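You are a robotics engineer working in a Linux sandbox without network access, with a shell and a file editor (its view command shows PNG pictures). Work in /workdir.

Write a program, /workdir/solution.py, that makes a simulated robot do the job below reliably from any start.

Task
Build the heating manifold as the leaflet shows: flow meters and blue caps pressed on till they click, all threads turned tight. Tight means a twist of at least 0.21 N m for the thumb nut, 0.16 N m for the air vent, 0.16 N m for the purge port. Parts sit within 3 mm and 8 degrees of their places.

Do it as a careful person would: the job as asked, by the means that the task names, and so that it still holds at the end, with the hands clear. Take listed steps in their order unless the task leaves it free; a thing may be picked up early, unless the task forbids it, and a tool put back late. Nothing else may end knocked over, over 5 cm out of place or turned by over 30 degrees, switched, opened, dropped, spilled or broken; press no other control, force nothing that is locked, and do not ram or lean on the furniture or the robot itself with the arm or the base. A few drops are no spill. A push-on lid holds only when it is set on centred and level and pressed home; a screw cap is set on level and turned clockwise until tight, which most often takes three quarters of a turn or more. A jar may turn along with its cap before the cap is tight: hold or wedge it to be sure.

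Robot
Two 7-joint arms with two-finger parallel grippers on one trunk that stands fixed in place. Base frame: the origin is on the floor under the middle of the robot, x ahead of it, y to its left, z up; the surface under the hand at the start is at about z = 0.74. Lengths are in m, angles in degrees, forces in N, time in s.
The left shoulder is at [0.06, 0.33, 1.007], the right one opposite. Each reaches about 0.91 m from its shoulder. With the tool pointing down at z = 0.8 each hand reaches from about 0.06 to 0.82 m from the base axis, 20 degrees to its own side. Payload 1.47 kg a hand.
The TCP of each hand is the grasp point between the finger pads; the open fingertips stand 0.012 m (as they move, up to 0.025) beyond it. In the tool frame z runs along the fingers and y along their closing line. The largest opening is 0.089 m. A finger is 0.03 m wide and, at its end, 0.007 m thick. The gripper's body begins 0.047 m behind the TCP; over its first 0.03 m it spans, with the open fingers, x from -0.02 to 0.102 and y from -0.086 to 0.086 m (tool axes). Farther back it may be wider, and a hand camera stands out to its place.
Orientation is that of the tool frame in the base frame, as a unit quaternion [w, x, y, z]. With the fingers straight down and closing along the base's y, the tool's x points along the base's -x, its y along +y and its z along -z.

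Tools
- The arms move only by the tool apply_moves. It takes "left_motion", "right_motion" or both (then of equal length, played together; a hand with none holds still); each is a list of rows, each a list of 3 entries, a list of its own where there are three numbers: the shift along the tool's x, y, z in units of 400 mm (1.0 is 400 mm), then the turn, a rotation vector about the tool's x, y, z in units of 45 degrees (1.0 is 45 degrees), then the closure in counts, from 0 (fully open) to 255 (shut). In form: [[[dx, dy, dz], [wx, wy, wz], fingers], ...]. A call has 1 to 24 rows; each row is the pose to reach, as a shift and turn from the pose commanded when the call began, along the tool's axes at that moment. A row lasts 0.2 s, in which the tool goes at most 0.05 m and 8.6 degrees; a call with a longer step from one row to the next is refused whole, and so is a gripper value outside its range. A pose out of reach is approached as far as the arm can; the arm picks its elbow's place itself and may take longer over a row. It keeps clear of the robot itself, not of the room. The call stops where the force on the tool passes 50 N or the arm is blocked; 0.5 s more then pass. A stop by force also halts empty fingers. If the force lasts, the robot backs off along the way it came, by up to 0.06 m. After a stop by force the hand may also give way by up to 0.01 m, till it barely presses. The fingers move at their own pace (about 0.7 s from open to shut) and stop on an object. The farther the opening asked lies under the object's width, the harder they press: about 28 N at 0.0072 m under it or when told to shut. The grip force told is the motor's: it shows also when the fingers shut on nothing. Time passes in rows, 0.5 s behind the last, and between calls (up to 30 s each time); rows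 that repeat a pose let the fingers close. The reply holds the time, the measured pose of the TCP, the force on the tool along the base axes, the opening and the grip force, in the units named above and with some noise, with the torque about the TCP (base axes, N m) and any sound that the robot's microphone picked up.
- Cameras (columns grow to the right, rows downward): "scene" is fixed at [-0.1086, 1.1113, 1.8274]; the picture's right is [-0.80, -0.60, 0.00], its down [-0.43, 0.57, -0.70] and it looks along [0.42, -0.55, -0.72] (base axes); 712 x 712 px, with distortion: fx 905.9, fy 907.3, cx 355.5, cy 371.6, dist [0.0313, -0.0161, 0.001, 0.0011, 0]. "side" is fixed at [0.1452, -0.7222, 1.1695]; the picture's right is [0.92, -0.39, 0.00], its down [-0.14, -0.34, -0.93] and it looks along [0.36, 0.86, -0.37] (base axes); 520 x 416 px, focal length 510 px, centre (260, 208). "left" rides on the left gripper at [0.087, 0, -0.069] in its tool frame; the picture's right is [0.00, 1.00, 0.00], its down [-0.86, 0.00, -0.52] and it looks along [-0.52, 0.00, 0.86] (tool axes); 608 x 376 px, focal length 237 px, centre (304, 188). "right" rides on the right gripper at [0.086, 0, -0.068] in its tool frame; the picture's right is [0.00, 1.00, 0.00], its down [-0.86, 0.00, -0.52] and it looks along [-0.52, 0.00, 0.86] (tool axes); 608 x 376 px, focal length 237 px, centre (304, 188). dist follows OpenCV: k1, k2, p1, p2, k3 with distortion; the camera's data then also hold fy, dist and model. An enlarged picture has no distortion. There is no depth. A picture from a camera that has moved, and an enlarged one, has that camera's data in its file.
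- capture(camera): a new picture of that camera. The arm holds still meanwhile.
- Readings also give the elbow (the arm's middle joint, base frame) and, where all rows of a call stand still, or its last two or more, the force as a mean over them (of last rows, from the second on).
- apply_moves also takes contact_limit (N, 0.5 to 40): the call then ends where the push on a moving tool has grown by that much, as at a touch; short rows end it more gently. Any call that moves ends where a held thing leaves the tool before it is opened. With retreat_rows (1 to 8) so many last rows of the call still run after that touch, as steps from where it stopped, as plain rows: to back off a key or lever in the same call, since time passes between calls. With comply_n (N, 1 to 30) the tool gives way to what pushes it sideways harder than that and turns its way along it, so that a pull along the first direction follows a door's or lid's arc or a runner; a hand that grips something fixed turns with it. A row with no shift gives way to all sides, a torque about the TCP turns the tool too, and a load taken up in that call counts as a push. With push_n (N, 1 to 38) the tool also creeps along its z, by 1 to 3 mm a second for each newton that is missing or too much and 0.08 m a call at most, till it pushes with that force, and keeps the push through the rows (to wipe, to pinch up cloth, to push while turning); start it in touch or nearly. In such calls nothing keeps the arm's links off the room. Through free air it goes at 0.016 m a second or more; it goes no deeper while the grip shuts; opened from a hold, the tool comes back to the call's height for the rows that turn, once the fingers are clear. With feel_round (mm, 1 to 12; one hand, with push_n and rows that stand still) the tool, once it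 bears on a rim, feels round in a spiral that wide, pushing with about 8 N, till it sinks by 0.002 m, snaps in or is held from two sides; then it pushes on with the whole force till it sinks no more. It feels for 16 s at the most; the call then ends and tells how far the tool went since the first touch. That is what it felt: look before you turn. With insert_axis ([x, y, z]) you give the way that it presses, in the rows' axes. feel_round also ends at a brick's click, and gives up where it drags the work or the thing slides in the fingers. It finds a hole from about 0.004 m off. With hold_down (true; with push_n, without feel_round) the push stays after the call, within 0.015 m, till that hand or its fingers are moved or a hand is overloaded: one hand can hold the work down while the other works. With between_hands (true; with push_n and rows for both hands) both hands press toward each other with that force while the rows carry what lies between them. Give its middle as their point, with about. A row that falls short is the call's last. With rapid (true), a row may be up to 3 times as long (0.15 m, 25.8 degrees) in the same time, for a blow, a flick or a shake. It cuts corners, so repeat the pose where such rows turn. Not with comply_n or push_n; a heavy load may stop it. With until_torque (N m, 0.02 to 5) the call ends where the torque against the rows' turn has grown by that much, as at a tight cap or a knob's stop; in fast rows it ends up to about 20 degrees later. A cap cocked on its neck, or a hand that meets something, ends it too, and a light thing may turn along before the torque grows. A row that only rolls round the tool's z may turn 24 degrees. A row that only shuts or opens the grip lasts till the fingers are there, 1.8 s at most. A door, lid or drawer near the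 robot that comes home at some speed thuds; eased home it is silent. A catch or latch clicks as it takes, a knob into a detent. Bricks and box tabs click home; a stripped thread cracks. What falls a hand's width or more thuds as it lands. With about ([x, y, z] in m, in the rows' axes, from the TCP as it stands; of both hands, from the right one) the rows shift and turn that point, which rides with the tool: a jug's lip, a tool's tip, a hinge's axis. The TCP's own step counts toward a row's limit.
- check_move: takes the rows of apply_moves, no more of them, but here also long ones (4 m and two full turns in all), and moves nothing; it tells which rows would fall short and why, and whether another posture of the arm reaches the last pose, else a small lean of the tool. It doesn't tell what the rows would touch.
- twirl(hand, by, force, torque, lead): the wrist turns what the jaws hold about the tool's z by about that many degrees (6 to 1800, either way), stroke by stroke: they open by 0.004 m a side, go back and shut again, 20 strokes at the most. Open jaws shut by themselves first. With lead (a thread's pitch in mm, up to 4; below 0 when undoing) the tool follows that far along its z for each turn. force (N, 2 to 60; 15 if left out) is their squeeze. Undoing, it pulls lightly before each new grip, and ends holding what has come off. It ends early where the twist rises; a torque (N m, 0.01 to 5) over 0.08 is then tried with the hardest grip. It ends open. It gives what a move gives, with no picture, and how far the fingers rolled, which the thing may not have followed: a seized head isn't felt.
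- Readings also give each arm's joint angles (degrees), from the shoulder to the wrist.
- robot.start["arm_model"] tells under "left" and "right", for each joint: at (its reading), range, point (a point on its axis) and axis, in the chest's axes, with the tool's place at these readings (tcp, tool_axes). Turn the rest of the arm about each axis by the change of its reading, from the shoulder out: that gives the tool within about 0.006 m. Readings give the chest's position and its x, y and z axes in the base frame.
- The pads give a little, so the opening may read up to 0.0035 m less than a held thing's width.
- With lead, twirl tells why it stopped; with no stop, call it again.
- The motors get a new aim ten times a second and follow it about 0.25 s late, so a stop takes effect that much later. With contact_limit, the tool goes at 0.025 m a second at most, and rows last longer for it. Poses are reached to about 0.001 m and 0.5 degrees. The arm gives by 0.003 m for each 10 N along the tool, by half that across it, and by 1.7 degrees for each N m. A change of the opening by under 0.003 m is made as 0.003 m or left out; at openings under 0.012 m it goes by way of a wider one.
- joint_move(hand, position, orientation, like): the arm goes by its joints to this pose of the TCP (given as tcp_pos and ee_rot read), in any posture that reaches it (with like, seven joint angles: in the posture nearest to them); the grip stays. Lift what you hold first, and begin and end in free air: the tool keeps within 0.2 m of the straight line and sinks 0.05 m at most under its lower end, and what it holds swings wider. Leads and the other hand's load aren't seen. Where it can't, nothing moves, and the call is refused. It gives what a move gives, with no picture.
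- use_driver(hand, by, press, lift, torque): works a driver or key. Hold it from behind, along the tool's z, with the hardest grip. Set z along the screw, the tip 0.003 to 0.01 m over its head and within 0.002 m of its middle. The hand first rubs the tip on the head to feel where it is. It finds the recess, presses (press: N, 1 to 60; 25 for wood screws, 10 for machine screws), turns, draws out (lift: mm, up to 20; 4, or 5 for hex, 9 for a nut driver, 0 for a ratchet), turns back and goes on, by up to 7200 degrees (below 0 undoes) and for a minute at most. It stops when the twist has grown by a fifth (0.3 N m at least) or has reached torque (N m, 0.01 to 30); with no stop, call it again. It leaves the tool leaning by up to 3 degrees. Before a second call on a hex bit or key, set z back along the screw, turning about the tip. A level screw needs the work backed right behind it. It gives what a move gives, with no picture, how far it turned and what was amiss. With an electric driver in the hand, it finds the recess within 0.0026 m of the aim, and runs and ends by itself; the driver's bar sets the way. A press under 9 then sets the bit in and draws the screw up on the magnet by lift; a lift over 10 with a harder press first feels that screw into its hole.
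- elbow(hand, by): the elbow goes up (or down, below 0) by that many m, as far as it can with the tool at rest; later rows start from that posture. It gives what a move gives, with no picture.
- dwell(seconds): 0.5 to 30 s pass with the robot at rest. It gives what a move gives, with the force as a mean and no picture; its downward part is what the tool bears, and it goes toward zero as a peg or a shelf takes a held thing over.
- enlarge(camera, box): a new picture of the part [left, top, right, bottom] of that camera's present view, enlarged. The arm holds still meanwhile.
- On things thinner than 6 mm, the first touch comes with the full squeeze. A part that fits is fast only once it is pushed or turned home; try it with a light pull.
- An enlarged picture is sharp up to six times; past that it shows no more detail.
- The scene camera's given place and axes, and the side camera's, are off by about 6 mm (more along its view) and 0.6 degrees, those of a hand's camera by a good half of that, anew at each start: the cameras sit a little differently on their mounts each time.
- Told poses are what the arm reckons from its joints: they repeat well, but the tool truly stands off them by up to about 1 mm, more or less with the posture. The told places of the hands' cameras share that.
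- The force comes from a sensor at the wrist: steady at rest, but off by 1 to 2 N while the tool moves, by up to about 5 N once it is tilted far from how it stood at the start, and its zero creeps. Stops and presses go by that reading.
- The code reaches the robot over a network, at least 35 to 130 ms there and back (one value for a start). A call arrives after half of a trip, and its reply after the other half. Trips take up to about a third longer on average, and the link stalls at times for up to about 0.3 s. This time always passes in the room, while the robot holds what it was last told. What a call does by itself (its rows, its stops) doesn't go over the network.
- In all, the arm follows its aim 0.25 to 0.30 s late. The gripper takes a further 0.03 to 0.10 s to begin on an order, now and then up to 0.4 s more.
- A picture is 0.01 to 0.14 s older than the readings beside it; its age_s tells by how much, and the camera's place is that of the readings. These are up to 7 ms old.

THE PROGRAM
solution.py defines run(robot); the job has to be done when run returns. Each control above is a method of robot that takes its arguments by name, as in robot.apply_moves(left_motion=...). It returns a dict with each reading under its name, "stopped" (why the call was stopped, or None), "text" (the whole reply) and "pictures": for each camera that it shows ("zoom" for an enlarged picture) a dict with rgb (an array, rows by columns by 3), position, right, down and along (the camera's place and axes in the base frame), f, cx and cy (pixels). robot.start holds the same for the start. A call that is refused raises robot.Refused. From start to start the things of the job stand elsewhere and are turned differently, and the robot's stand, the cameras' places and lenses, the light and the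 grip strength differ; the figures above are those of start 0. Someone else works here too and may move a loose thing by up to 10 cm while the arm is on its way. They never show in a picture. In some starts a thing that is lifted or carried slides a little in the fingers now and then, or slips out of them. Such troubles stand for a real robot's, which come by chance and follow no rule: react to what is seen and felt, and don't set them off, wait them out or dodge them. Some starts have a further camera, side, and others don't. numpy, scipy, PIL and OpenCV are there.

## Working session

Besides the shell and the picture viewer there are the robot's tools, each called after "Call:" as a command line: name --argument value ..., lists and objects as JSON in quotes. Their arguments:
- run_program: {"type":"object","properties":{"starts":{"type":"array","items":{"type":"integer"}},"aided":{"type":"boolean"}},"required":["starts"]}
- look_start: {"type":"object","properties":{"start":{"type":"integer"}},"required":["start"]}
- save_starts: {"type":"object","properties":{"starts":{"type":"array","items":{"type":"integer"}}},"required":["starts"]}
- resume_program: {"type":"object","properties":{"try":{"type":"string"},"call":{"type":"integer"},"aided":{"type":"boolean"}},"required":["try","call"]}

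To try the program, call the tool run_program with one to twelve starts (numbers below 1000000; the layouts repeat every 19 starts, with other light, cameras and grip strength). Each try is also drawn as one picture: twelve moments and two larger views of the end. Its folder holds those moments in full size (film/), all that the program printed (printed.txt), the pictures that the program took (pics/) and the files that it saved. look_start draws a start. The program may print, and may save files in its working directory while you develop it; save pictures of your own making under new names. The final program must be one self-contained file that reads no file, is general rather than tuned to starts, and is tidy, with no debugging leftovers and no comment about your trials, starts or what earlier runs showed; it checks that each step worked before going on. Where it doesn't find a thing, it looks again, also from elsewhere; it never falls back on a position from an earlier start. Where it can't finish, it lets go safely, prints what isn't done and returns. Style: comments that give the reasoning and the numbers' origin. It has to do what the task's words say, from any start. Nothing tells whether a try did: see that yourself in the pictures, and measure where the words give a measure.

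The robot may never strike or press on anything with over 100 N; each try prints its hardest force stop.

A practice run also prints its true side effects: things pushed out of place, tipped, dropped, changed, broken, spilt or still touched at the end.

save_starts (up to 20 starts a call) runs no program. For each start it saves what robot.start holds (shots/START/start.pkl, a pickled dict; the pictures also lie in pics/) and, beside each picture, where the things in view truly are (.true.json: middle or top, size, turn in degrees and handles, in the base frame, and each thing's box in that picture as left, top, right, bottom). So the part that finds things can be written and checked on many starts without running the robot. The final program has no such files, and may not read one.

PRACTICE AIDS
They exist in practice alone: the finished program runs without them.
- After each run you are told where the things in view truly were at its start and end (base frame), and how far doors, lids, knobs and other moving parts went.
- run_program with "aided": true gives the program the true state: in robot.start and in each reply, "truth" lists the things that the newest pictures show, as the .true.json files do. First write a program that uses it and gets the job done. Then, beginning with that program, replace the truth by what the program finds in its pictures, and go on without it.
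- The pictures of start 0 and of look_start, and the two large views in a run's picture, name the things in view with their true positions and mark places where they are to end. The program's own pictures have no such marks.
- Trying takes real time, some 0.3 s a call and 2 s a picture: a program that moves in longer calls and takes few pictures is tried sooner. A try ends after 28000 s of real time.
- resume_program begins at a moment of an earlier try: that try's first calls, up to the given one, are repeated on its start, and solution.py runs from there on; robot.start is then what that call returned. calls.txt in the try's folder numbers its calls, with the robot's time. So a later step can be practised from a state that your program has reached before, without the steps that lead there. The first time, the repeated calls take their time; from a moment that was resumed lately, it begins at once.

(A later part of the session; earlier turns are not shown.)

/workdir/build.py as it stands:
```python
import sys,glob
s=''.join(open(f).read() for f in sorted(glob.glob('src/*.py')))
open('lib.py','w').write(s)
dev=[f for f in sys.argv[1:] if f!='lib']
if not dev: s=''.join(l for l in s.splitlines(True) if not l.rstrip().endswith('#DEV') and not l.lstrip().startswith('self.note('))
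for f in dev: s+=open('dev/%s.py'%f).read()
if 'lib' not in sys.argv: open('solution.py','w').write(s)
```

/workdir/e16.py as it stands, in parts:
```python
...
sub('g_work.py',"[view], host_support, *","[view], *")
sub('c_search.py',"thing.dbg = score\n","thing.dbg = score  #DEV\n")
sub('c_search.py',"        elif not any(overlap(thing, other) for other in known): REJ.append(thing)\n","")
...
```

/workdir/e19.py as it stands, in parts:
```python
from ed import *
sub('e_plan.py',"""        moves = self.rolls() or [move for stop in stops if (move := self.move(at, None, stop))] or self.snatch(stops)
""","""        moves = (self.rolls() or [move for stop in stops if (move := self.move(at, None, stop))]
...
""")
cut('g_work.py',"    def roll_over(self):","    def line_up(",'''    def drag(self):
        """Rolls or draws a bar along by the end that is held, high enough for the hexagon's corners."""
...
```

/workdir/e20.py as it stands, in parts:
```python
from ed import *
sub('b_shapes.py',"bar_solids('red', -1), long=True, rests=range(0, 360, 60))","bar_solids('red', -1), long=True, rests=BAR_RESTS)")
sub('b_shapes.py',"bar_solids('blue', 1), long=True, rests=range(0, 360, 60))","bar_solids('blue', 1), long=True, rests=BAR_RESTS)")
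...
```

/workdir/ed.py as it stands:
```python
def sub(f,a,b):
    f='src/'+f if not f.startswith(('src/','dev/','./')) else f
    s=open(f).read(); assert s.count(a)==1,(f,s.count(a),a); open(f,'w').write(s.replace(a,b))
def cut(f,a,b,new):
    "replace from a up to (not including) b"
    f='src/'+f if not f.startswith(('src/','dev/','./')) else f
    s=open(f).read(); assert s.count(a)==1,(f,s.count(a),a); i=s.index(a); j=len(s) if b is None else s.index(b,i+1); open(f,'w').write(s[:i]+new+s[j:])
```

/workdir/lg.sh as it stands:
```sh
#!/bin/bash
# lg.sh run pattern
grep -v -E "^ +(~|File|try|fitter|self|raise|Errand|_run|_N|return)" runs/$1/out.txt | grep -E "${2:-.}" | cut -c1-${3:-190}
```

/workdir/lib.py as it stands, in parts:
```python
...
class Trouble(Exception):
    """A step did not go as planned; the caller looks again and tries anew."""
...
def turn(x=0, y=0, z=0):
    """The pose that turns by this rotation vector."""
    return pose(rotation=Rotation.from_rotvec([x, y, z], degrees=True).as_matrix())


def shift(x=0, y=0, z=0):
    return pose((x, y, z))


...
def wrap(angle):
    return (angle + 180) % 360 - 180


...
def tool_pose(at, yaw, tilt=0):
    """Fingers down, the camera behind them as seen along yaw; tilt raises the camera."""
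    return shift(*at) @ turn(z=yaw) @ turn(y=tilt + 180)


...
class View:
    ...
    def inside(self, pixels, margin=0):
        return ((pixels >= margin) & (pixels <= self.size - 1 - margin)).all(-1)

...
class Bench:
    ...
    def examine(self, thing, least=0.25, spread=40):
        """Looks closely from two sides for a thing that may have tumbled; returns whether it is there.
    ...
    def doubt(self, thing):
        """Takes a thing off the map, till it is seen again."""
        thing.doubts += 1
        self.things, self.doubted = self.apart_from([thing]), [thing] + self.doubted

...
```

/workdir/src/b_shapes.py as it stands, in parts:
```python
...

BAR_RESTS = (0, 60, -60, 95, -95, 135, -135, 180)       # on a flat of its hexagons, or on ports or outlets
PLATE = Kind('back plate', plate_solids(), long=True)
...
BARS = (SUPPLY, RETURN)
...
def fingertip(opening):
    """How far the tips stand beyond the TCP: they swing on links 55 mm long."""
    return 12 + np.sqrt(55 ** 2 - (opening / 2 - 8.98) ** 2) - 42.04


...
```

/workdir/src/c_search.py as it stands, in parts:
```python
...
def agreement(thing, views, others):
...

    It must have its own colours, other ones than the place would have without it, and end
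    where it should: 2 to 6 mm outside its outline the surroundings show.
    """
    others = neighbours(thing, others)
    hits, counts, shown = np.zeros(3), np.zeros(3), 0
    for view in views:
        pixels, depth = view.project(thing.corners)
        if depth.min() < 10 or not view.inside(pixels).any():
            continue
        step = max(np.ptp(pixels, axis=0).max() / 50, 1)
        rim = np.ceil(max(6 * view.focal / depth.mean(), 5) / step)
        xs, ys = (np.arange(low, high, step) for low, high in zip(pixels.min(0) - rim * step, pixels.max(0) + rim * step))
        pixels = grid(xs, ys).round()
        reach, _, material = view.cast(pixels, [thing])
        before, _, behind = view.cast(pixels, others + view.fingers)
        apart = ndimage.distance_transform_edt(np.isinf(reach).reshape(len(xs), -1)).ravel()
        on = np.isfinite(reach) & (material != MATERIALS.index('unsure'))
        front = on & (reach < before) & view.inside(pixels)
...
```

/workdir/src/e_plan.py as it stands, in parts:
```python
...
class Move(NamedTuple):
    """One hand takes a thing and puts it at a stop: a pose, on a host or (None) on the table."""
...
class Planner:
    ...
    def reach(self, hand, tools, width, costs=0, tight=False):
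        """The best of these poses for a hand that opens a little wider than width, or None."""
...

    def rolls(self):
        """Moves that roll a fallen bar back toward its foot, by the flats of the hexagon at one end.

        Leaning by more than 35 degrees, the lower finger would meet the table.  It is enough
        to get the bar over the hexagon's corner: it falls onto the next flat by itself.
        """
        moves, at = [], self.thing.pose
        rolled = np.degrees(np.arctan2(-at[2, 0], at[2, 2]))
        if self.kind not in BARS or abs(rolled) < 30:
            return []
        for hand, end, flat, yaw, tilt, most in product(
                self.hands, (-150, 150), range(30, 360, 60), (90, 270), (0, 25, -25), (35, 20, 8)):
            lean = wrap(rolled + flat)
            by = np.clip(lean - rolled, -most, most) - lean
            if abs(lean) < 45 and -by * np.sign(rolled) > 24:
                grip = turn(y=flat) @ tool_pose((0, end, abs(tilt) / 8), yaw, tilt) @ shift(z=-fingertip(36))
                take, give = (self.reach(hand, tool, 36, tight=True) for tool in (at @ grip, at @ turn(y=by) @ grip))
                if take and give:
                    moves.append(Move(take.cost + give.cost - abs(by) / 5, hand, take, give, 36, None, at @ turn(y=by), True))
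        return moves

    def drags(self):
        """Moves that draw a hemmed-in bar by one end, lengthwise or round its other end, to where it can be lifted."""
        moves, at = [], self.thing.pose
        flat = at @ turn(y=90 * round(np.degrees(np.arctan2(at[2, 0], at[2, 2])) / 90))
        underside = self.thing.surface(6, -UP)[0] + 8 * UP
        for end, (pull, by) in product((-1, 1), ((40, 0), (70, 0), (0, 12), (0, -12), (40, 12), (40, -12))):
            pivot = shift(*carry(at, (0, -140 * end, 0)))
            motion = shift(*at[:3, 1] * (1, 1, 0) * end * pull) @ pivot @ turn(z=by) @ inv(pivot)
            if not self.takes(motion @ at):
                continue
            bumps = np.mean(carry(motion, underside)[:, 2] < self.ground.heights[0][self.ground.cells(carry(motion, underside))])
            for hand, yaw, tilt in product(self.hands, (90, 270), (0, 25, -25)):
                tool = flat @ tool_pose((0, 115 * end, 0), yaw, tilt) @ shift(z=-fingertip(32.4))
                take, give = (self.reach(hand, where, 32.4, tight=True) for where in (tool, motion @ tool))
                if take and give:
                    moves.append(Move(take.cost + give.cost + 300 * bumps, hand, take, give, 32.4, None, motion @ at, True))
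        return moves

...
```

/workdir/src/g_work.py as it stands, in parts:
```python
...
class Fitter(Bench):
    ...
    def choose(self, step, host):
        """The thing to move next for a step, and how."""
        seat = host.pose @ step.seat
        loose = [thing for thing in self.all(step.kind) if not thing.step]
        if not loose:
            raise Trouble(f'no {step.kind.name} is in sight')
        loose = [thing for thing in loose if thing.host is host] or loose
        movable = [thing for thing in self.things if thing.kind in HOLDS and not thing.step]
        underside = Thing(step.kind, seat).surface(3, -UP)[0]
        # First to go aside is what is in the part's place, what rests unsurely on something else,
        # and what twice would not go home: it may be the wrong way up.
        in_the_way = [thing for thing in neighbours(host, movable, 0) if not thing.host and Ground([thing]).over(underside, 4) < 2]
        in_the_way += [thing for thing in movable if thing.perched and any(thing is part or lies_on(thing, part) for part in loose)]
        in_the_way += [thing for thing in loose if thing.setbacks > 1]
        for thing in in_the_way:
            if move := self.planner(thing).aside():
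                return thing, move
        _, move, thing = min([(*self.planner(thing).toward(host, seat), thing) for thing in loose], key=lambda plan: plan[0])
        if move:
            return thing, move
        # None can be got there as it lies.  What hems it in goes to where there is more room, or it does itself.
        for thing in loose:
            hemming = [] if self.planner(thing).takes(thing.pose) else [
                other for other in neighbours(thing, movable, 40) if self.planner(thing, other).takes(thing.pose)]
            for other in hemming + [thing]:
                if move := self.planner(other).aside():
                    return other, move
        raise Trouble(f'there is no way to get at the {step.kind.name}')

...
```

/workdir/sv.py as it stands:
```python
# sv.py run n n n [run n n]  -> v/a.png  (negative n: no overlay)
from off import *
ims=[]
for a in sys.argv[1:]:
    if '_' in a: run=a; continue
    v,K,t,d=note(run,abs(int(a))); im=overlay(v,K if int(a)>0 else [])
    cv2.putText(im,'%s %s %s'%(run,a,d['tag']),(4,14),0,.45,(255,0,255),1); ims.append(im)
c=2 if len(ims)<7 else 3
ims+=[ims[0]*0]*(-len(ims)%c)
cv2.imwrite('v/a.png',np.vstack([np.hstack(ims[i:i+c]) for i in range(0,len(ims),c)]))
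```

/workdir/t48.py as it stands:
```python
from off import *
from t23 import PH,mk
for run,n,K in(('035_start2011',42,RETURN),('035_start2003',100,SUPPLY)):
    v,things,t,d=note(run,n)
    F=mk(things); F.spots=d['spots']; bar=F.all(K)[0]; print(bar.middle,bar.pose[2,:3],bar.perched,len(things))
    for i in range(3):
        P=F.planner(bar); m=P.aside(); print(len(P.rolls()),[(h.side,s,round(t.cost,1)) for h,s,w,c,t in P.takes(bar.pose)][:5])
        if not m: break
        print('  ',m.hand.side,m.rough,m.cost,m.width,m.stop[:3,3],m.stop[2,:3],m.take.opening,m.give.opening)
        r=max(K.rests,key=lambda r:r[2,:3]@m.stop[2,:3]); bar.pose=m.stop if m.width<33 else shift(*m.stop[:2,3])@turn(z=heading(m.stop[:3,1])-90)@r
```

View /workdir/v/a.png

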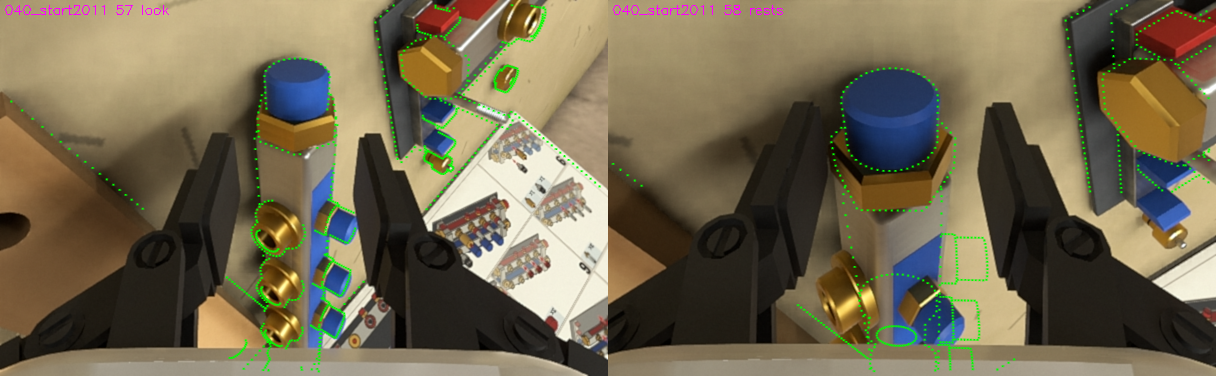

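```bash
cd /workdir && cat > e21.py <<'EOF'
from ed import *
sub('b_shapes.py',"BAR_RESTS = (0, 60, -60, 95, -95, 135, -135, 180)       # on a flat of its hexagons, or on ports or outlets",
 "BAR_RESTS = (0, 70, -70, 100, -100, 135, -135, 180)     # on its foot, on an edge and the hexagons, on ports or outlets")
sub('c_search.py',"""        if depth.min() < 10 or not view.inside(pixels).any():
            continue
        step =""","""        if not view.inside(pixels[depth > 10]).any():
            continue
        pixels = np.clip(pixels, -view.size, 2 * view.size)
        step =""")
cut('e_plan.py',"    def rolls(self):","    def drags(",'''    def rolls(self):
        """Moves that roll a fallen bar back toward its foot, by the hexagon or the square tube at one end.

        Leaning by more than 35 degrees, the lower finger would meet the table.  It is enough to get
        the bar over its next edge; the last of these is at 45 degrees.
        """
        moves, at = [], self.thing.pose
        rolled = np.degrees(np.arctan2(-at[2, 0], at[2, 2]))
        if self.kind not in BARS or abs(rolled) < 30:
            return []
        flats = [(150, 36, flat) for flat in range(30, 360, 60)] + [(115, 32.4, flat) for flat in range(0, 360, 90)]
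        for hand, end, (station, width, flat), yaw, tilt, most in product(
                self.hands, (-1, 1), flats, (90, 270), (0, 25, -25), (35, 20, 8)):
            lean = wrap(rolled + flat)
            by = np.clip(lean - rolled, -most, most) - lean
            if abs(lean) < 45 and abs(rolled + by) < (33 if abs(rolled) < 90 else abs(rolled) - 24):
                grip = turn(y=flat) @ tool_pose((0, end * station, abs(tilt) / 8), yaw, tilt) @ shift(z=-fingertip(width))
                take, give = (self.reach(hand, tool, width, tight=True) for tool in (at @ grip, at @ turn(y=by) @ grip))
                if take and give:
                    moves.append(Move(take.cost + give.cost - abs(by) / 10, hand, take, give, width, None, at @ turn(y=by), True))
        return moves

''')
sub('g_work.py',"""        raise Trouble(f'there is no way to get at""","""        for thing in loose:     # or it may not lie as it is thought to
            if not self.examine(thing):
                self.doubt(thing)
        raise Trouble(f'there is no way to get at""")
EOF
python3 e21.py && python3 t48.py && python3 build.py trace drop weak restore
```

```text
[571.66 -90.51  18.56] [ 0.96 -0.   -0.29] True 24
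36 []
   left True -3.2506435044549793 32.4 [573.7  -85.11  20.28] [ 0.94 -0.    0.34] 46.4 46.4
15 [('left', (0, 90, 22, -90), np.float64(0.2)), ('right', (0, 90, 22, -90), np.float64(0.5)), ('right', (0, 270, 22, -90), np.float64(1.4)), ('left', (15, 90, 22, -90), np.float64(0.3)), ('right', (15, 90, 22, -90), np.float64(0.7))]
   right True -1.5808638296566606 36 [573.7  -85.11  20.28] [ 0.17 -0.    0.98] 50 50
0 [('left', (0, 90, 0, 0), np.float64(0.0)), ('right', (0, 90, 0, 0), np.float64(0.2)), ('right', (0, 270, 0, 0), np.float64(1.5)), ('left', (15, 90, 0, 0), np.float64(0.2)), ('right', (15, 90, 0, 0), np.float64(0.5))]
   left False 4.033296628562001 32.4 [630.   410.    18.01] [0. 0. 1.] 46.4 46.4
[323.05 375.89  29.59] [-0.03 -0.04  1.  ] True 24
0 []
   left True 0.021439000217725976 32.4 [387.97 401.34  23.58] [-0.03 -0.04  1.  ] 46.4 46.4
0 [('left', (0, 270, 0, 0), np.float64(2.5)), ('left', (15, 270, 0, 0), np.float64(8.1)), ('left', (-15, 270, 0, 0), np.float64(1.6)), ('left', (-30, 270, 0, 0), np.float64(0.8)), ('left', (-45, 270, 0, 0), np.float64(0.9))]
   left False 7.187149411179311 32.4 [330.   510.    18.01] [0. 0. 1.] 46.4 46.4
0 [('left', (0, 90, 0, 0), np.float64(0.1)), ('left', (0, 270, 0, 0), np.float64(1.8)), ('left', (15, 90, 0, 0), np.float64(1.8)), ('left', (30, 90, 0, 0), np.float64(3.4)), ('left', (45, 90, 0, 0), np.float64(5.6))]
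   left False 4.133594205594112 32.4 [530.   510.    18.01] [0. 0. 1.] 46.4 46.4
```

Call:
resume_program --try "035_start2011" --call 149 --aided true

```text
start 2011: the program ran to its end; ended at 4485 s after 2200 calls; force stops 3, the hardest at 112 N; side effects: none; picture: runs/041_start2011/film.png
truly, at the start (base frame, m): back plate middle [0.512, 0.197, 0.777], turned -89.0 degrees; supply bar middle [0.536, 0.445, 0.764], turned 2.0 degrees; return bar middle [0.47, -0.047, 0.764], turned 2.0 degrees; clamp strap middle [0.367, 0.226, 0.745], turned -34.0 degrees; clamp strap middle [0.372, 0.095, 0.745], turned -16.0 degrees; lock ring middle [0.512, 0.704, 0.746], turned 147.0 degrees; valve insert middle [0.556, -0.221, 0.754], turned -174.0 degrees; lock ring middle [0.395, 0.676, 0.746], turned -98.0 degrees; valve insert middle [0.636, 0.094, 0.754], turned 46.0 degrees; lock ring middle [0.33, 0.458, 0.746], turned -87.0 degrees; valve insert middle [0.426, -0.312, 0.754], turned -106.0 degrees; thumb nut middle [0.656, 0.554, 0.747], turned -174.0 degrees; thumb nut middle [0.636, 0.234, 0.747], turned 49.0 degrees; flow meter middle [0.445, 0.626, 0.749], turned -105.0 degrees; valve cap middle [0.453, -0.231, 0.756], turned -66.0 degrees; flow meter middle [0.37, 0.613, 0.749], turned 140.0 degrees
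truly, at the end (base frame, m): back plate middle [0.465, 0.056, 0.777], turned -69.0 degrees; supply bar middle [0.416, 0.046, 0.778], turned -69.0 degrees; return bar middle [0.509, 0.082, 0.778], turned -69.0 degrees; clamp strap middle [0.51, -0.058, 0.793], turned -69.0 degrees; clamp strap middle [0.422, 0.17, 0.793], turned 111.0 degrees; lock ring middle [0.416, 0.069, 0.816], turned 43.0 degrees; valve insert middle [0.556, -0.221, 0.754], turned -174.0 degrees; lock ring middle [0.398, 0.115, 0.816], turned -136.0 degrees; valve insert middle [0.666, 0.098, 0.75], turned 81.0 degrees; lock ring middle [0.419, 0.67, 0.746], turned -150.0 degrees; valve insert middle [0.426, -0.312, 0.754], turned -106.0 degrees; thumb nut middle [0.509, -0.058, 0.805], turned 138.0 degrees; thumb nut middle [0.421, 0.17, 0.805], turned 56.0 degrees; flow meter middle [0.434, 0.022, 0.82], turned -159.0 degrees; valve cap middle [0.453, -0.231, 0.756], turned -66.0 degrees; flow meter middle [0.397, 0.115, 0.819], turned 5.0 degrees
Looking again: the return bar is not where it was.
Looking again: the flow meter slipped out of the left hand.
Looking again: the lock ring does not go in.
Looking again: the lock ring is not where it was.
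Looking again: the lock ring does not go in.
Looking again: the supply bar is not where it was.
Looking again: the supply bar is not where it was.
Looking again: the supply bar is not where it was.
Looking again: the supply bar is not where it was.
Looking again: the supply bar is not where it was.
Looking again: the left hand did not get where it was sent (stopped in row 9 (left hand): the force on the tool passed its limit at 50 N (the readings are from after the stop); the commanded pose is now the measured one).
Looking again: the supply bar is not where it was.
Looking again: the left hand did not get where it was sent (stopped in row 10 (left hand): the force on the tool passed its limit at 112 N (the readings are from after the stop); the commanded pose is now the measured one).
Looking again: the supply bar is not where it was.
Looking again: the left hand did not get where it was sent (stopped in row 3 (left hand): the force on the tool passed its limit at 78 N (the readings are from after the stop); the commanded pose is now the measured one).
Looking again: the lock ring does not go in.
Looking again: the supply bar is not where it was.
Looking again: the lock ring does not go in.
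Looking again: the lock ring does not go in.
Looking again: the lock ring does not go in.
Not fitted: lock ring, valve insert, valve insert, valve insert, valve cap, valve cap, valve cap, purge port, air vent
```

```bash
cd /workdir && ./lg.sh 041_start2011 "plan bar|examine|TROUBLE|HOME|found|SHORT|bear (cap|meter).*/[12][0-9]\.|inspect (cap|meter)" 210 | head -50
```

```text
26 plan bar left [478.2 -54.1  53.3] 4.63 back plate [555.6 197.7] [0, 0] 32.40
35 TROUBLE  the return bar is not where it was
67 examine bar n018 n019 [571.6 -89.7  18.4] (0.33 106 -111 True False) (0.33 106 -111 True False) (0.33 106 -111 True False) (0.32 106 -111 True False) TRUE [ 0.5  0.2 -0.3] tilt 106/106
67 plan bar left [571.6 -89.7  18.4] -3.17 None [573.6 -84.3] [0, 0] 32.40
71   SHORT left [456.1 -69.9 120.6] 3.93 0.25 [ 17.4  37.6  42.6  91.3 -38.9  74.   51. ]
88 examine bar n022 n023 [572.3 -91.8  22.1] (0.38 70 -111 False False) (0.37 73 -111 True False) (0.37 73 -111 True False) (0.36 73 -111 True False) TRUE [0.2 0.2 0.2] tilt 73/70
88 plan bar right [572.3 -91.8  22.1] -1.53 None [574.4 -86.5] [0, 0] 36
108 examine bar n026 n027 [575.  -83.5  23.7] (0.54 0 17 True False) (0.54 0 15 True False) (0.32 10 -110 False False) (0.31 1 123 True False) TRUE [ 1.1 -0.4 -0.3] tilt 0/0
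108 plan bar left [575.  -83.5  23.7] 10.03 None [630. 410.] [0, 0] 32.40
133 plan bar left [627.5 410.9  24. ] 13.47 back plate [555.6 197.7] [0, 0] 32.40
307 inspect meter n056 -0.1:0.29/0.76 0.2:0.29/0.75 5.0:0.16/0.50 8.3:0.12/0.42 [ 0.1 -0. ] TRUE [ 0.6  0.3 -0.2] tilt 0/0
333 bear meter 1.2/-0.2 1.1/4.2 1.1/10.4 1.0/9.6 | 1.02 [-0.  0. -1.] [-2.6 -0.  -9.6] 
342 TROUBLE  the flow meter slipped out of the left hand
375 examine meter n068 n069 [467.9 275.   80.7] (0.46 0 132 False True) (0.22 116 -90 True False) (0.21 42 91 True False) (0.21 97 93 True False) TRUE [ 0.1 -1.3  0.8] tilt 0/0
391 bear meter 1.0/0.0 1.2/3.6 1.1/9.1 1.1/13.4 1.0/18.4 0.9/21.9 0.1/25.0 | -1.20 [ 0.4 -0.1  1.2] [ -2.9   0.5 -25.6] snap
394 inspect meter n071 -0.2:0.50/0.86 1.2:0.48/0.84 3.6:0.37/0.71 8.3:0.20/0.54 [-0.2  0.1] TRUE [-1.   0.7  0.7] tilt 0/0
424 inspect meter n076 -0.5:0.49/0.87 2.1:0.48/0.86 4.6:0.45/0.83 8.9:0.31/0.68 [ 0.1 -0.7]
453 bear meter 0.7/2.6 0.6/7.1 0.6/12.6 0.5/16.6 0.4/21.6 0.3/24.9 | -0.54 [-0.2 -0.1  0.5] [ -2.8   3.2 -27.6] snap
456 inspect meter n080 -0.4:0.50/0.86 0.9:0.47/0.84 5.9:0.30/0.65 8.1:0.26/0.59 [-0.1  0.2]
482 inspect meter n084 0.0:0.33/0.73 0.6:0.32/0.70 4.7:0.22/0.56 9.1:0.19/0.57 [ 0.  -0.1] TRUE [-0.   0.2  0.6] tilt 0/0
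511 bear meter 0.9/2.8 0.8/7.1 0.7/12.8 0.7/16.7 0.6/21.2 | -0.46 [-0.3  0.   0.5] [ -5.6  -0.2 -24.1] snap
514 inspect meter n088 -0.4:0.49/0.86 0.9:0.47/0.84 5.7:0.24/0.57 8.4:0.19/0.51 [-0.2 -0. ] TRUE [-0.6  0.8  0.9] tilt 0/0
661 TROUBLE  the lock ring does not go in
686 found ring [326.6 455.7   6.1] 0.00 0.70
696 examine ring n116 n117 [326.6 455.5   6.1] (0.76 0 114 False False) (0.76 0 120 False False) (0.69 177 -97 True False) (0.69 3 83 True False) TRUE [-0.8  0.2  0.1] tilt 0/0
739 NOT HOME ring
748 TROUBLE  the lock ring is not where it was
778 found ring [429.1 195.1   6.1] 0.00 0.42
786 examine ring n133 n134 [428.9 194.5   6.1] (0.52 0 115 False False) (0.51 0 78 False False) (0.47 1 -176 True False) (0.47 179 4 True False) TRUE [-0.1 -1.   0.1] tilt 0/0
816 examine ring n137 n138 [430.4 660.    6.1] (0.76 0 -56 False False) (0.76 0 -60 False False) (0.69 179 149 True False) (0.69 1 -31 True False) TRUE [-0.4 -0.2  0.1] tilt 0/0
913 TROUBLE  the lock ring does not go in
939 found ring [419.9 656.4   6.1] 0.00 0.77
947 examine ring n157 n158 [419.  655.2   6.1] (0.77 0 -60 False False) (0.77 0 -63 False False) (0.69 2 -65 True False) (0.69 178 115 True False) TRUE [-0.1  0.2  0.1] tilt 0/0
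967 TROUBLE  the supply bar is not where it was
992 found ring [405.5 657.    6.1] 0.00 0.63
1000 examine ring n170 n171 [404.1 656.6   6.1] (0.76 0 -60 False False) (0.76 0 -63 False False) (0.69 3 -38 True False) (0.69 177 142 True False) TRUE [-0.4  0.5  0.1] tilt 0/0
1000 found insert [666.2  97.    9.5] 74.00 0.56
1007 examine insert n172 n173 [667.2  98.3   9.5] (0.46 74 6 False False) (0.46 74 6 False False) (0.41 149 44 True False) (0.41 72 5 True False) TRUE [-0.8  0.8 -0.5] tilt 73/74
1037 TROUBLE  the supply bar is not where it was
1065 found block [ 484.6 -144.8    9.3] 0.00 0.62
1078   SHORT left [507.1 116.8 151.7] 3.15 0.37 [ 17.3  10.6   8.4 117.4  -2.1  52.4   3.7]
1097 TROUBLE  the supply bar is not where it was
1156 TROUBLE  the supply bar is not where it was
1215 TROUBLE  the supply bar is not where it was
1273 TROUBLE  the left hand did not get where it was sent (stopped in row 9 (left hand): the force on the tool passed its limit at 50 N (the readings are from after the stop); the commanded pose is now the meas
1330 TROUBLE  the supply bar is not where it was
1386 TROUBLE  the left hand did not get where it was sent (stopped in row 10 (left hand): the force on the tool passed its limit at 112 N (the readings are from after the stop); the commanded pose is now the me
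1444 TROUBLE  the supply bar is not where it was
1502 TROUBLE  the left hand did not get where it was sent (stopped in row 3 (left hand): the force on the tool passed its limit at 78 N (the readings are from after the stop); the commanded pose is now the meas
1541   SHORT left [450.6  29.7 153.4] 3.35 0.50 [ 33.7   9.7   3.8 117.9  -0.9  52.5  40.7]
```

```bash
cd /workdir; awk '$1>=325 && $1<=395' runs/041_start2011/out.txt | cut -c1-200; echo ...; awk '$1>=514 && $1<=665' runs/041_start2011/out.txt | grep -v "hold\|look" | cut -c1-190 | tail -32
```

```text
328 bear meter 16.2/0.0 15.0/0.1 12.8/0.0 11.8/-0.0 10.9/-0.1 8.7/0.6 7.4/0.0 | 5.62 [-0.1  0.  -5.6] [-0.2  0.2  0.1] 
330 down meter 1.22 [-0.3 -0.1 -0.2] 14.80
333 bear meter 1.2/-0.2 1.1/4.2 1.1/10.4 1.0/9.6 | 1.02 [-0.  0. -1.] [-2.6 -0.  -9.6] 
342 TROUBLE  the flow meter slipped out of the left hand
367 review  n060 n067
367 group plate 0.46 [-0.6 -0.9  0. ]
367 gone 
375 examine meter n068 n069 [467.9 275.   80.7] (0.46 0 132 False True) (0.22 116 -90 True False) (0.21 42 91 True False) (0.21 97 93 True False) TRUE [ 0.1 -1.3  0.8] tilt 0/0
375 restored meter [467.9 275.   80.7] 1
375 plan meter left [467.9 275.   80.7] 7.00 supply bar [468.2 276.2] [0, 0] 15.00
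381 look meter n070 0.47 (0.54 0.99) [-0.2  1.2 -0. ] TRUE [-0.7  0.4  0.7] tilt 0/0
391   heard snap
391 bear meter 1.0/0.0 1.2/3.6 1.1/9.1 1.1/13.4 1.0/18.4 0.9/21.9 0.1/25.0 | -1.20 [ 0.4 -0.1  1.2] [ -2.9   0.5 -25.6] snap
394 inspect meter n071 -0.2:0.50/0.86 1.2:0.48/0.84 3.6:0.37/0.71 8.3:0.20/0.54 [-0.2  0.1] TRUE [-1.   0.7  0.7] tilt 0/0
394 plan meter left [325.3 584.2   9.6] 9.77 wooden block [455.4 529.9] [-35, 59] 15.00
...
541 plan ring left [513.4 704.9   6.1] 4.15 supply bar [469.6 226.6] [0, 0] 25.40
553 line ring 0.83 [ 0.2  0.6 -0.1]
562 bear ring 42.2/0.0 40.0/-0.1 39.0/-0.0 36.9/0.0 36.1/0.1 35.1/1.5 33.1/0.1 | 32.16 [ -1.3  -0.1 -32.2] [-0.1  0.1 -0.2] 
564 down ring -0.74 [-0.1  0.2  0.5] 25.20
567 inspect ring n096 0.0:0.70/0.86 1.9:0.68/0.85 3.8:0.65/0.82 9.9:0.27/0.67 [-0.4 -0.2] TRUE [-0.8  1.4  0.8] tilt 0/0
567 plan ring left [331.5 459.    6.1] 4.24 supply bar [470.7 176.1] [0, 0] 25.40
579 line ring 0.80 [ 3.6 -0.9  0.4]
581 line ring 0.78 [ 0.3  0.2 -0. ]
587 bear ring 42.2/0.0 40.7/1.2 40.7/4.7 40.7/4.5 40.7/4.3 | 40.74 [  0.2  -0.3 -40.7] [ 0.5  0.  -4.3] 
587 down ring 40.74 [ 0.1 -0.5  4.3] 25.20
590 line ring 0.78 [-0.1 -0.2 -0.1]
597 bear ring 42.9/0.0 41.0/0.3 40.9/2.1 40.9/7.0 40.8/6.5 40.8/6.1 | 40.78 [ -0.6  -0.4 -40.8] [ 1.3  0.2 -6.1] 
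597 down ring 40.78 [ 0.1 -1.3  6.1] 25.20
600 line ring 0.78 [ 0.   0.  -0.1]
606 bear ring 42.1/0.0 41.3/0.3 40.9/3.2 40.7/3.1 40.7/3.5 | 40.73 [  1.2   0.5 -40.7] [-0.2  0.  -3.5] 
606 down ring 40.73 [-0.1  0.1  3.5] 25.20
609 line ring 0.78 [ 0.1  0.1 -0.1]
615 bear ring 42.1/0.0 40.8/0.1 40.5/3.4 40.5/3.7 40.5/3.7 | 40.46 [ -2.9  -0.3 -40.5] [ 0.2  0.6 -3.7] 
615 down ring 40.46 [-0.6 -0.3  3.7] 25.20
618 line ring 0.79 [ 0.1  0.  -0. ]
625 bear ring 42.0/0.0 40.9/0.0 40.2/2.1 40.2/4.6 40.1/3.5 40.1/4.1 | 40.12 [  4.   -0.8 -40.1] [ 0.5  0.4 -4.1] 
625 down ring 40.12 [-0.3 -0.6  4.1] 25.20
628 line ring 0.79 [ 0.1 -0.1 -0. ]
634 bear ring 41.6/0.0 40.4/0.2 40.3/3.5 40.3/3.6 40.3/3.6 | 40.31 [ -0.2   1.2 -40.3] [-0.  -0.9 -3.6] 
634 down ring 40.31 [0.8 0.3 3.6] 25.20
637 line ring 0.78 [-0.1 -0.2  0.1]
643 bear ring 41.4/0.0 40.6/0.6 40.6/4.2 40.6/3.8 40.6/4.1 | 40.59 [ -0.   -1.6 -40.6] [-1.3 -0.1 -4.1] 
643 down ring 40.59 [-0.3  1.3  4.1] 25.20
650 line ring 1 [0. 0. 0.]
656 bear ring 4.5/0.0 2.8/0.4 2.8/3.0 2.8/2.8 2.8/4.7 | 2.80 [ 0.5  0.4 -2.8] [-0.3 -0.6 -4.7] 
656 down ring 2.80 [-0.5  0.3  4.7] 25.20
661 TROUBLE  the lock ring does not go in
```

```bash
cd /workdir && awk '$1>=950 && $1<=1275' runs/041_start2011/out.txt | cut -c1-170 | head -60
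```

```text
950 look ring n159 0.76 (0.90 1.00) [ 0.4 -0.5  0. ] TRUE [-0.1 -0.5  0.1] tilt 0/0
955 hold ring n160 0.82 -0.39 -1.00 -0.4:0.63 -0.4:0.63 -0.4:0.62 15.0:0.05 TRUE [-0.4  0.3  0. ] tilt 0/0
959 hold ring n161 0.84 -0.84 -1.00 -0.8:0.60 -0.8:0.60 -0.8:0.60 14.3:0.06 TRUE [-0.3 -0.1  0.2] tilt 3/0
959 line ring 0.40 [-0.6 -1.5 -0.2]
964   stopped apply_moves stopped in row 6 (left hand): the held thing left the tool; the commanded pose is now the measured one
967 TROUBLE  the supply bar is not where it was
992 review  n162 n169
992 gone  (valve insert [636.2  93.1  14. ])
992 found ring [405.5 657.    6.1] 0.00 0.63
1000 examine ring n170 n171 [404.1 656.6   6.1] (0.76 0 -60 False False) (0.76 0 -63 False False) (0.69 3 -38 True False) (0.69 177 142 True False) TRUE [-0.4  0.5  0.1] 
1000 found insert [666.2  97.    9.5] 74.00 0.56
1007 examine insert n172 n173 [667.2  98.3   9.5] (0.46 74 6 False False) (0.46 74 6 False False) (0.41 149 44 True False) (0.41 72 5 True False) TRUE [-0.8  0.8 -0.5] ti
1007 plan ring left [404.1 656.6   6.1] 4.21 supply bar [494.7 159.7] [0, 0] 25.40
1011 look ring n174 0.77 (0.91 1.00) [ 0.1 -0.4  0. ] TRUE [-0.3  0.   0.1] tilt 0/0
1016 hold ring n175 0.83 -0.55 -1.00 -0.6:0.64 -0.5:0.64 -0.5:0.64 15.0:0.05 TRUE [0.5 0.2 0.3] tilt 0/0
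1020 hold ring n176 0.82 -0.55 -1.00 -0.5:0.60 -0.5:0.59 -0.5:0.59 15.0:0.06 TRUE [-0.2 -0.5  0. ] tilt 1/0
1020 line ring 0.35 [-0.8  0.3 -0.1]
1027 hold ring n177 0.73 -0.56 -1.00 -0.6:0.51 -0.5:0.50 -0.6:0.50 14.9:0.07 TRUE [-0.   0.6  0.4] tilt 1/0
1027 line ring 1 [0. 0. 0.]
1032 bear ring 4.0/0.0 1.8/-0.1 0.8/-0.2 | 0.20 [-0.   0.6 -0.2] [-0.3  0.4 -1.6] 
1032 down ring 0.20 [ 0.  -0.5  1.6] 25.20
1037 TROUBLE  the supply bar is not where it was
1065 review  n178 n185
1065 group plate 0.32 [ -1.6 -32.9  -0. ]
1065 gone  (wooden block [ 485.1 -140.8    9.3])
1065 found block [ 484.6 -144.8    9.3] 0.00 0.62
1065 plan ring left [404.2 656.2   6.1] 4.00 supply bar [506.2 117.2] [0, 0] 25.40
1071 look ring n186 0.77 (0.91 1.00) [ 0.7 -0.2  0. ] TRUE [-0.7 -0.6  0.1] tilt 0/0
1076 hold ring n187 0.84 -0.30 -1.00 -0.3:0.65 -0.3:0.64 -0.2:0.64 15.2:0.05 TRUE [-0.7  0.3  0.4] tilt 0/0
1078   SHORT left [507.1 116.8 151.7] 3.15 0.37 [ 17.3  10.6   8.4 117.4  -2.1  52.4   3.7]
1080 hold ring n188 0.81 -0.34 -1.00 -0.3:0.53 -0.3:0.53 -0.3:0.53 15.3:0.05 TRUE [-0.7  0.6  0.7] tilt 0/0
1080 line ring 0.40 [-1.9  0.9 -0.3]
1087 hold ring n189 0.70 -2.36 -1.00 -2.4:0.41 -2.4:0.41 1.1:0.19 12.9:0.07 TRUE [-1.  -0.1 -1.4] tilt 0/0
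1087 line ring 1 [0. 0. 0.]
1092 bear ring 4.6/0.0 2.3/0.0 1.3/-0.1 | 0.30 [-0.2  0.2 -0.3] [-0.4 -0.2 -1.5] 
1092 down ring 0.30 [-0.4 -0.1  1.5] 25.20
1097 TROUBLE  the supply bar is not where it was
1123 review  n190 n197
1123 group plate 0.33 [ -9.9 -14.8  -0. ]
1123 gone 
1123 plan ring left [404.9 656.1   6.1] 4.07 supply bar [491.8 103.6] [0, 0] 25.40
1130 look ring n198 0.77 (0.90 1.00) [-0.6  0.1  0. ] TRUE [-0.3 -0.1  0.1] tilt 0/0
1135 hold ring n199 0.84 -0.45 -1.00 -0.5:0.66 -0.5:0.66 -0.4:0.66 15.1:0.05 TRUE [-0.3 -0.  -0.2] tilt 0/0
1139 hold ring n200 0.83 -0.61 -1.00 -0.6:0.46 -0.7:0.45 -0.7:0.45 3.3:0.29 TRUE [0.3 0.  0.3] tilt 1/0
1139 line ring 0.40 [-1.4  0.3 -0.3]
1146 hold ring n201 0.72 -0.38 -1.00 -0.4:0.50 -0.4:0.50 -0.5:0.50 15.1:0.07 TRUE [-0.3 -0.5  0.4] tilt 1/0
1146 line ring 1 [0. 0. 0.]
1151 bear ring 4.4/0.0 2.4/-0.2 1.1/-0.3 | 0.10 [ 0.1  0.3 -0.1] [-0.1  0.3  0.5] 
1151 down ring 0.10 [ 0.1 -0.2 -0.5] 25.20
1156 TROUBLE  the supply bar is not where it was
1183 review  n202 n209
1183 group plate 0.28 [-12.6 -18.9   0. ]
1183 gone 
1183 plan ring left [404.3 656.1   6.1] 4.00 supply bar [476.2  86.9] [0, 0] 25.40
1189 look ring n210 0.77 (0.90 1.00) [ 0.4 -0.   0. ] TRUE [-0.6 -0.5  0.1] tilt 0/0
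1194 hold ring n211 0.84 -0.63 -1.00 -0.6:0.65 -0.6:0.65 -0.7:0.65 14.9:0.05 TRUE [-0.4 -0.8  0.2] tilt 0/0
1196   heard pop
1198 hold ring n212 0.81 -0.41 -1.00 -0.4:0.47 -0.6:0.47 -0.7:0.46 -0.6:0.46 TRUE [-0.6  0.7  0.2] tilt 0/0
1198 line ring 0.35 [-0.8 -0.6 -0.1]
1205 hold ring n213 0.71 -0.60 -1.00 -0.6:0.49 -0.6:0.49 -0.6:0.48 14.9:0.07 TRUE [0.1 0.1 0. ] tilt 0/0
```

```bash
cd /workdir && awk '$1>=567 && $1<=582' runs/041_start2011/out.txt | cut -c1-170; awk '$1>=661 && $1<=950' runs/041_start2011/out.txt | grep -v "look\|examine\|^8[4-9].* \(hold\|line\|bear\)\|^90.* \(hold\|line\|bear\)" | cut -c1-170 | head -50; python3 sv.py 041_start2011 96 99 100 101
```

```text
567 inspect ring n096 0.0:0.70/0.86 1.9:0.68/0.85 3.8:0.65/0.82 9.9:0.27/0.67 [-0.4 -0.2] TRUE [-0.8  1.4  0.8] tilt 0/0
567 plan ring left [331.5 459.    6.1] 4.24 supply bar [470.7 176.1] [0, 0] 25.40
570 look ring n097 0.77 (0.90 1.00) [-0.8 -0.8  0. ] TRUE [-0.7 -0.1  0.1] tilt 0/0
575 hold ring n098 0.82 -0.45 -1.00 -0.5:0.60 -0.5:0.60 -0.6:0.59 15.0:0.05 TRUE [-1.  -0.2 -0.2] tilt 0/0
579 hold ring n099 0.73 -6.28 -1.00 -6.3:0.42 8.6:0.16 8.9:0.14 10.7:0.14 TRUE [-6.4  0.9  0.4] tilt 14/0
579 line ring 0.80 [ 3.6 -0.9  0.4]
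581 hold ring n100 0.52 2.71 -1.00 2.7:0.19 8.5:0.14 9.1:0.13 8.9:0.13 TRUE [-6.5  0.6  0.5] tilt 14/0
581 line ring 0.78 [ 0.3  0.2 -0. ]
661 TROUBLE  the lock ring does not go in
686 review  n108 n115
686 group plate 0.39 [ 0.6 -4.5  0. ]
686 gone  (lock ring [330.6 458.3   6.1])
686 found ring [326.6 455.7   6.1] 0.00 0.70
696 plan ring left [326.6 455.5   6.1] 4.43 supply bar [474.  167.4] [0, 0] 25.40
704 hold ring n119 0.84 -0.05 -1.00 -0.1:0.64 -0.0:0.64 0.0:0.64 15.5:0.05 TRUE [-0.2  0.2  0.6] tilt 0/0
708 hold ring n120 0.54 -5.30 -1.00 -5.3:0.24 -1.6:0.18 9.7:0.05 8.8:0.05 TRUE [-8.9  0.4 -0.1] tilt 14/0
708 line ring 0.47 [ 0.5 -2.5  0.1]
710 hold ring n121 0.63 -5.25 -1.00 -5.2:0.28 9.4:0.07 8.9:0.07 9.6:0.07 TRUE [-8.7  0.8  0.2] tilt 13/0
710 line ring 0.46 [-0.1 -0.   0.2]
720 bear ring 42.5/0.0 40.4/0.0 39.3/0.0 37.3/0.0 36.1/0.1 35.0/1.5 35.0/4.9 35.0/4.8 34.9/4.8 | 34.89 [ -0.4  -0.1 -34.9] [-1.   0.4 -4.8] 
720 down ring 34.89 [-1.   0.3  4.8] 25.20
723 hold ring n122 0.57 -5.20 -1.00 -5.2:0.25 -3.1:0.19 10.3:0.07 10.0:0.07 TRUE [-8.6  0.4 -0.3] tilt 13/0
723 line ring 0.52 [ 0.7 -1.2  0.1]
734 bear ring 42.3/0.0 40.4/0.0 39.3/0.2 37.3/0.2 36.4/0.1 35.3/2.2 35.3/4.9 33.5/4.0 33.2/0.1 | 30.91 [ -3.2   0.2 -30.9] [-0.2  0.2 -0.3] 
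736 down ring -0.69 [ 0.1 -0.1  0. ] 25.20
739 inspect ring n123 0.7:0.08/0.64 2.8:0.11/0.71 7.8:0.15/0.71 9.5:0.16/0.74 [-0.3  0.3]
739 NOT HOME ring
739 plan ring right [477.9 168.5  85.5] 4.08 supply bar [478.6 168.5] [0, 0] 25.40
748 TROUBLE  the lock ring is not where it was
778 review  n125 n132
778 gone 
778 found ring [429.1 195.1   6.1] 0.00 0.42
786 plan ring left [428.9 194.5   6.1] 6.30 None [430. 660.] [0, 0] 25.31
802 line ring 1 [0. 0. 0.]
807 bear ring 4.3/0.0 3.3/-0.0 1.1/0.0 | 0.13 [ 0.3  0.1 -0.1] [-0.  -0.2  0. ] 
807 down ring 0.13 [-0.2  0.1 -0. ] 26.00
810 rests ring n136 0.77 False [ 0.4 -0.1  0. ] TRUE [-0.2 -0.4  0.1] tilt 0/0
816 plan ring left [430.4 660.    6.1] 7.43 supply bar [478.6 168.5] [0, 0] 25.40
824 hold ring n140 0.81 -0.14 -1.00 -0.1:0.63 -0.2:0.63 -0.2:0.62 15.4:0.04 TRUE [-0.2  0.5  0.3] tilt 0/0
828 hold ring n141 0.84 -3.83 -1.00 -3.8:0.48 -3.8:0.47 10.2:0.12 10.4:0.12 TRUE [-3.3  0.3  0.2] tilt 9/0
828 line ring 0.59 [ 5.  -0.   0.9]
830 hold ring n142 0.83 -3.80 -1.00 -3.8:0.50 9.8:0.13 9.8:0.13 10.0:0.13 TRUE [-3.4  0.5  0.2] tilt 9/0
830 line ring 0.65 [ 1.1 -0.3  0.4]
836 bear ring 42.8/0.0 41.4/1.1 41.4/4.2 41.4/3.6 41.4/4.2 | 41.37 [  1.    0.1 -41.4] [-0.5  0.1 -4.2] 
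836 down ring 41.37 [-0.5  0.3  4.2] 25.20
839 hold ring n143 0.82 -3.74 -1.00 -3.7:0.50 -3.7:0.50 9.8:0.12 9.9:0.12 TRUE [-3.3  1.   0.6] tilt 9/0
839 line ring 0.64 [-0.3 -0.2  0.1]
844 down ring 41.43 [-0.5 -0.1  3.1] 25.20
853 down ring 41.44 [ 0.2 -0.6  3.9] 25.20
862 down ring 41.78 [ 0.2 -0.2  5. ] 25.20
889 down ring 3.07 [0.2 0.6 5.3] 25.20
898 down ring 41.34 [ 0.2 -0.3  3.7] 25.20
907 down ring 41.39 [0.7 0.2 4. ] 25.20
910   stopped apply_moves stopped in row 20 (left hand): the held thing left the tool; the commanded pose is now the measured one
910   heard thud
913 TROUBLE  the lock ring does not go in
939 review  n149 n156
939 group plate 0.29 [10.2 -4.7 -0.4]
```

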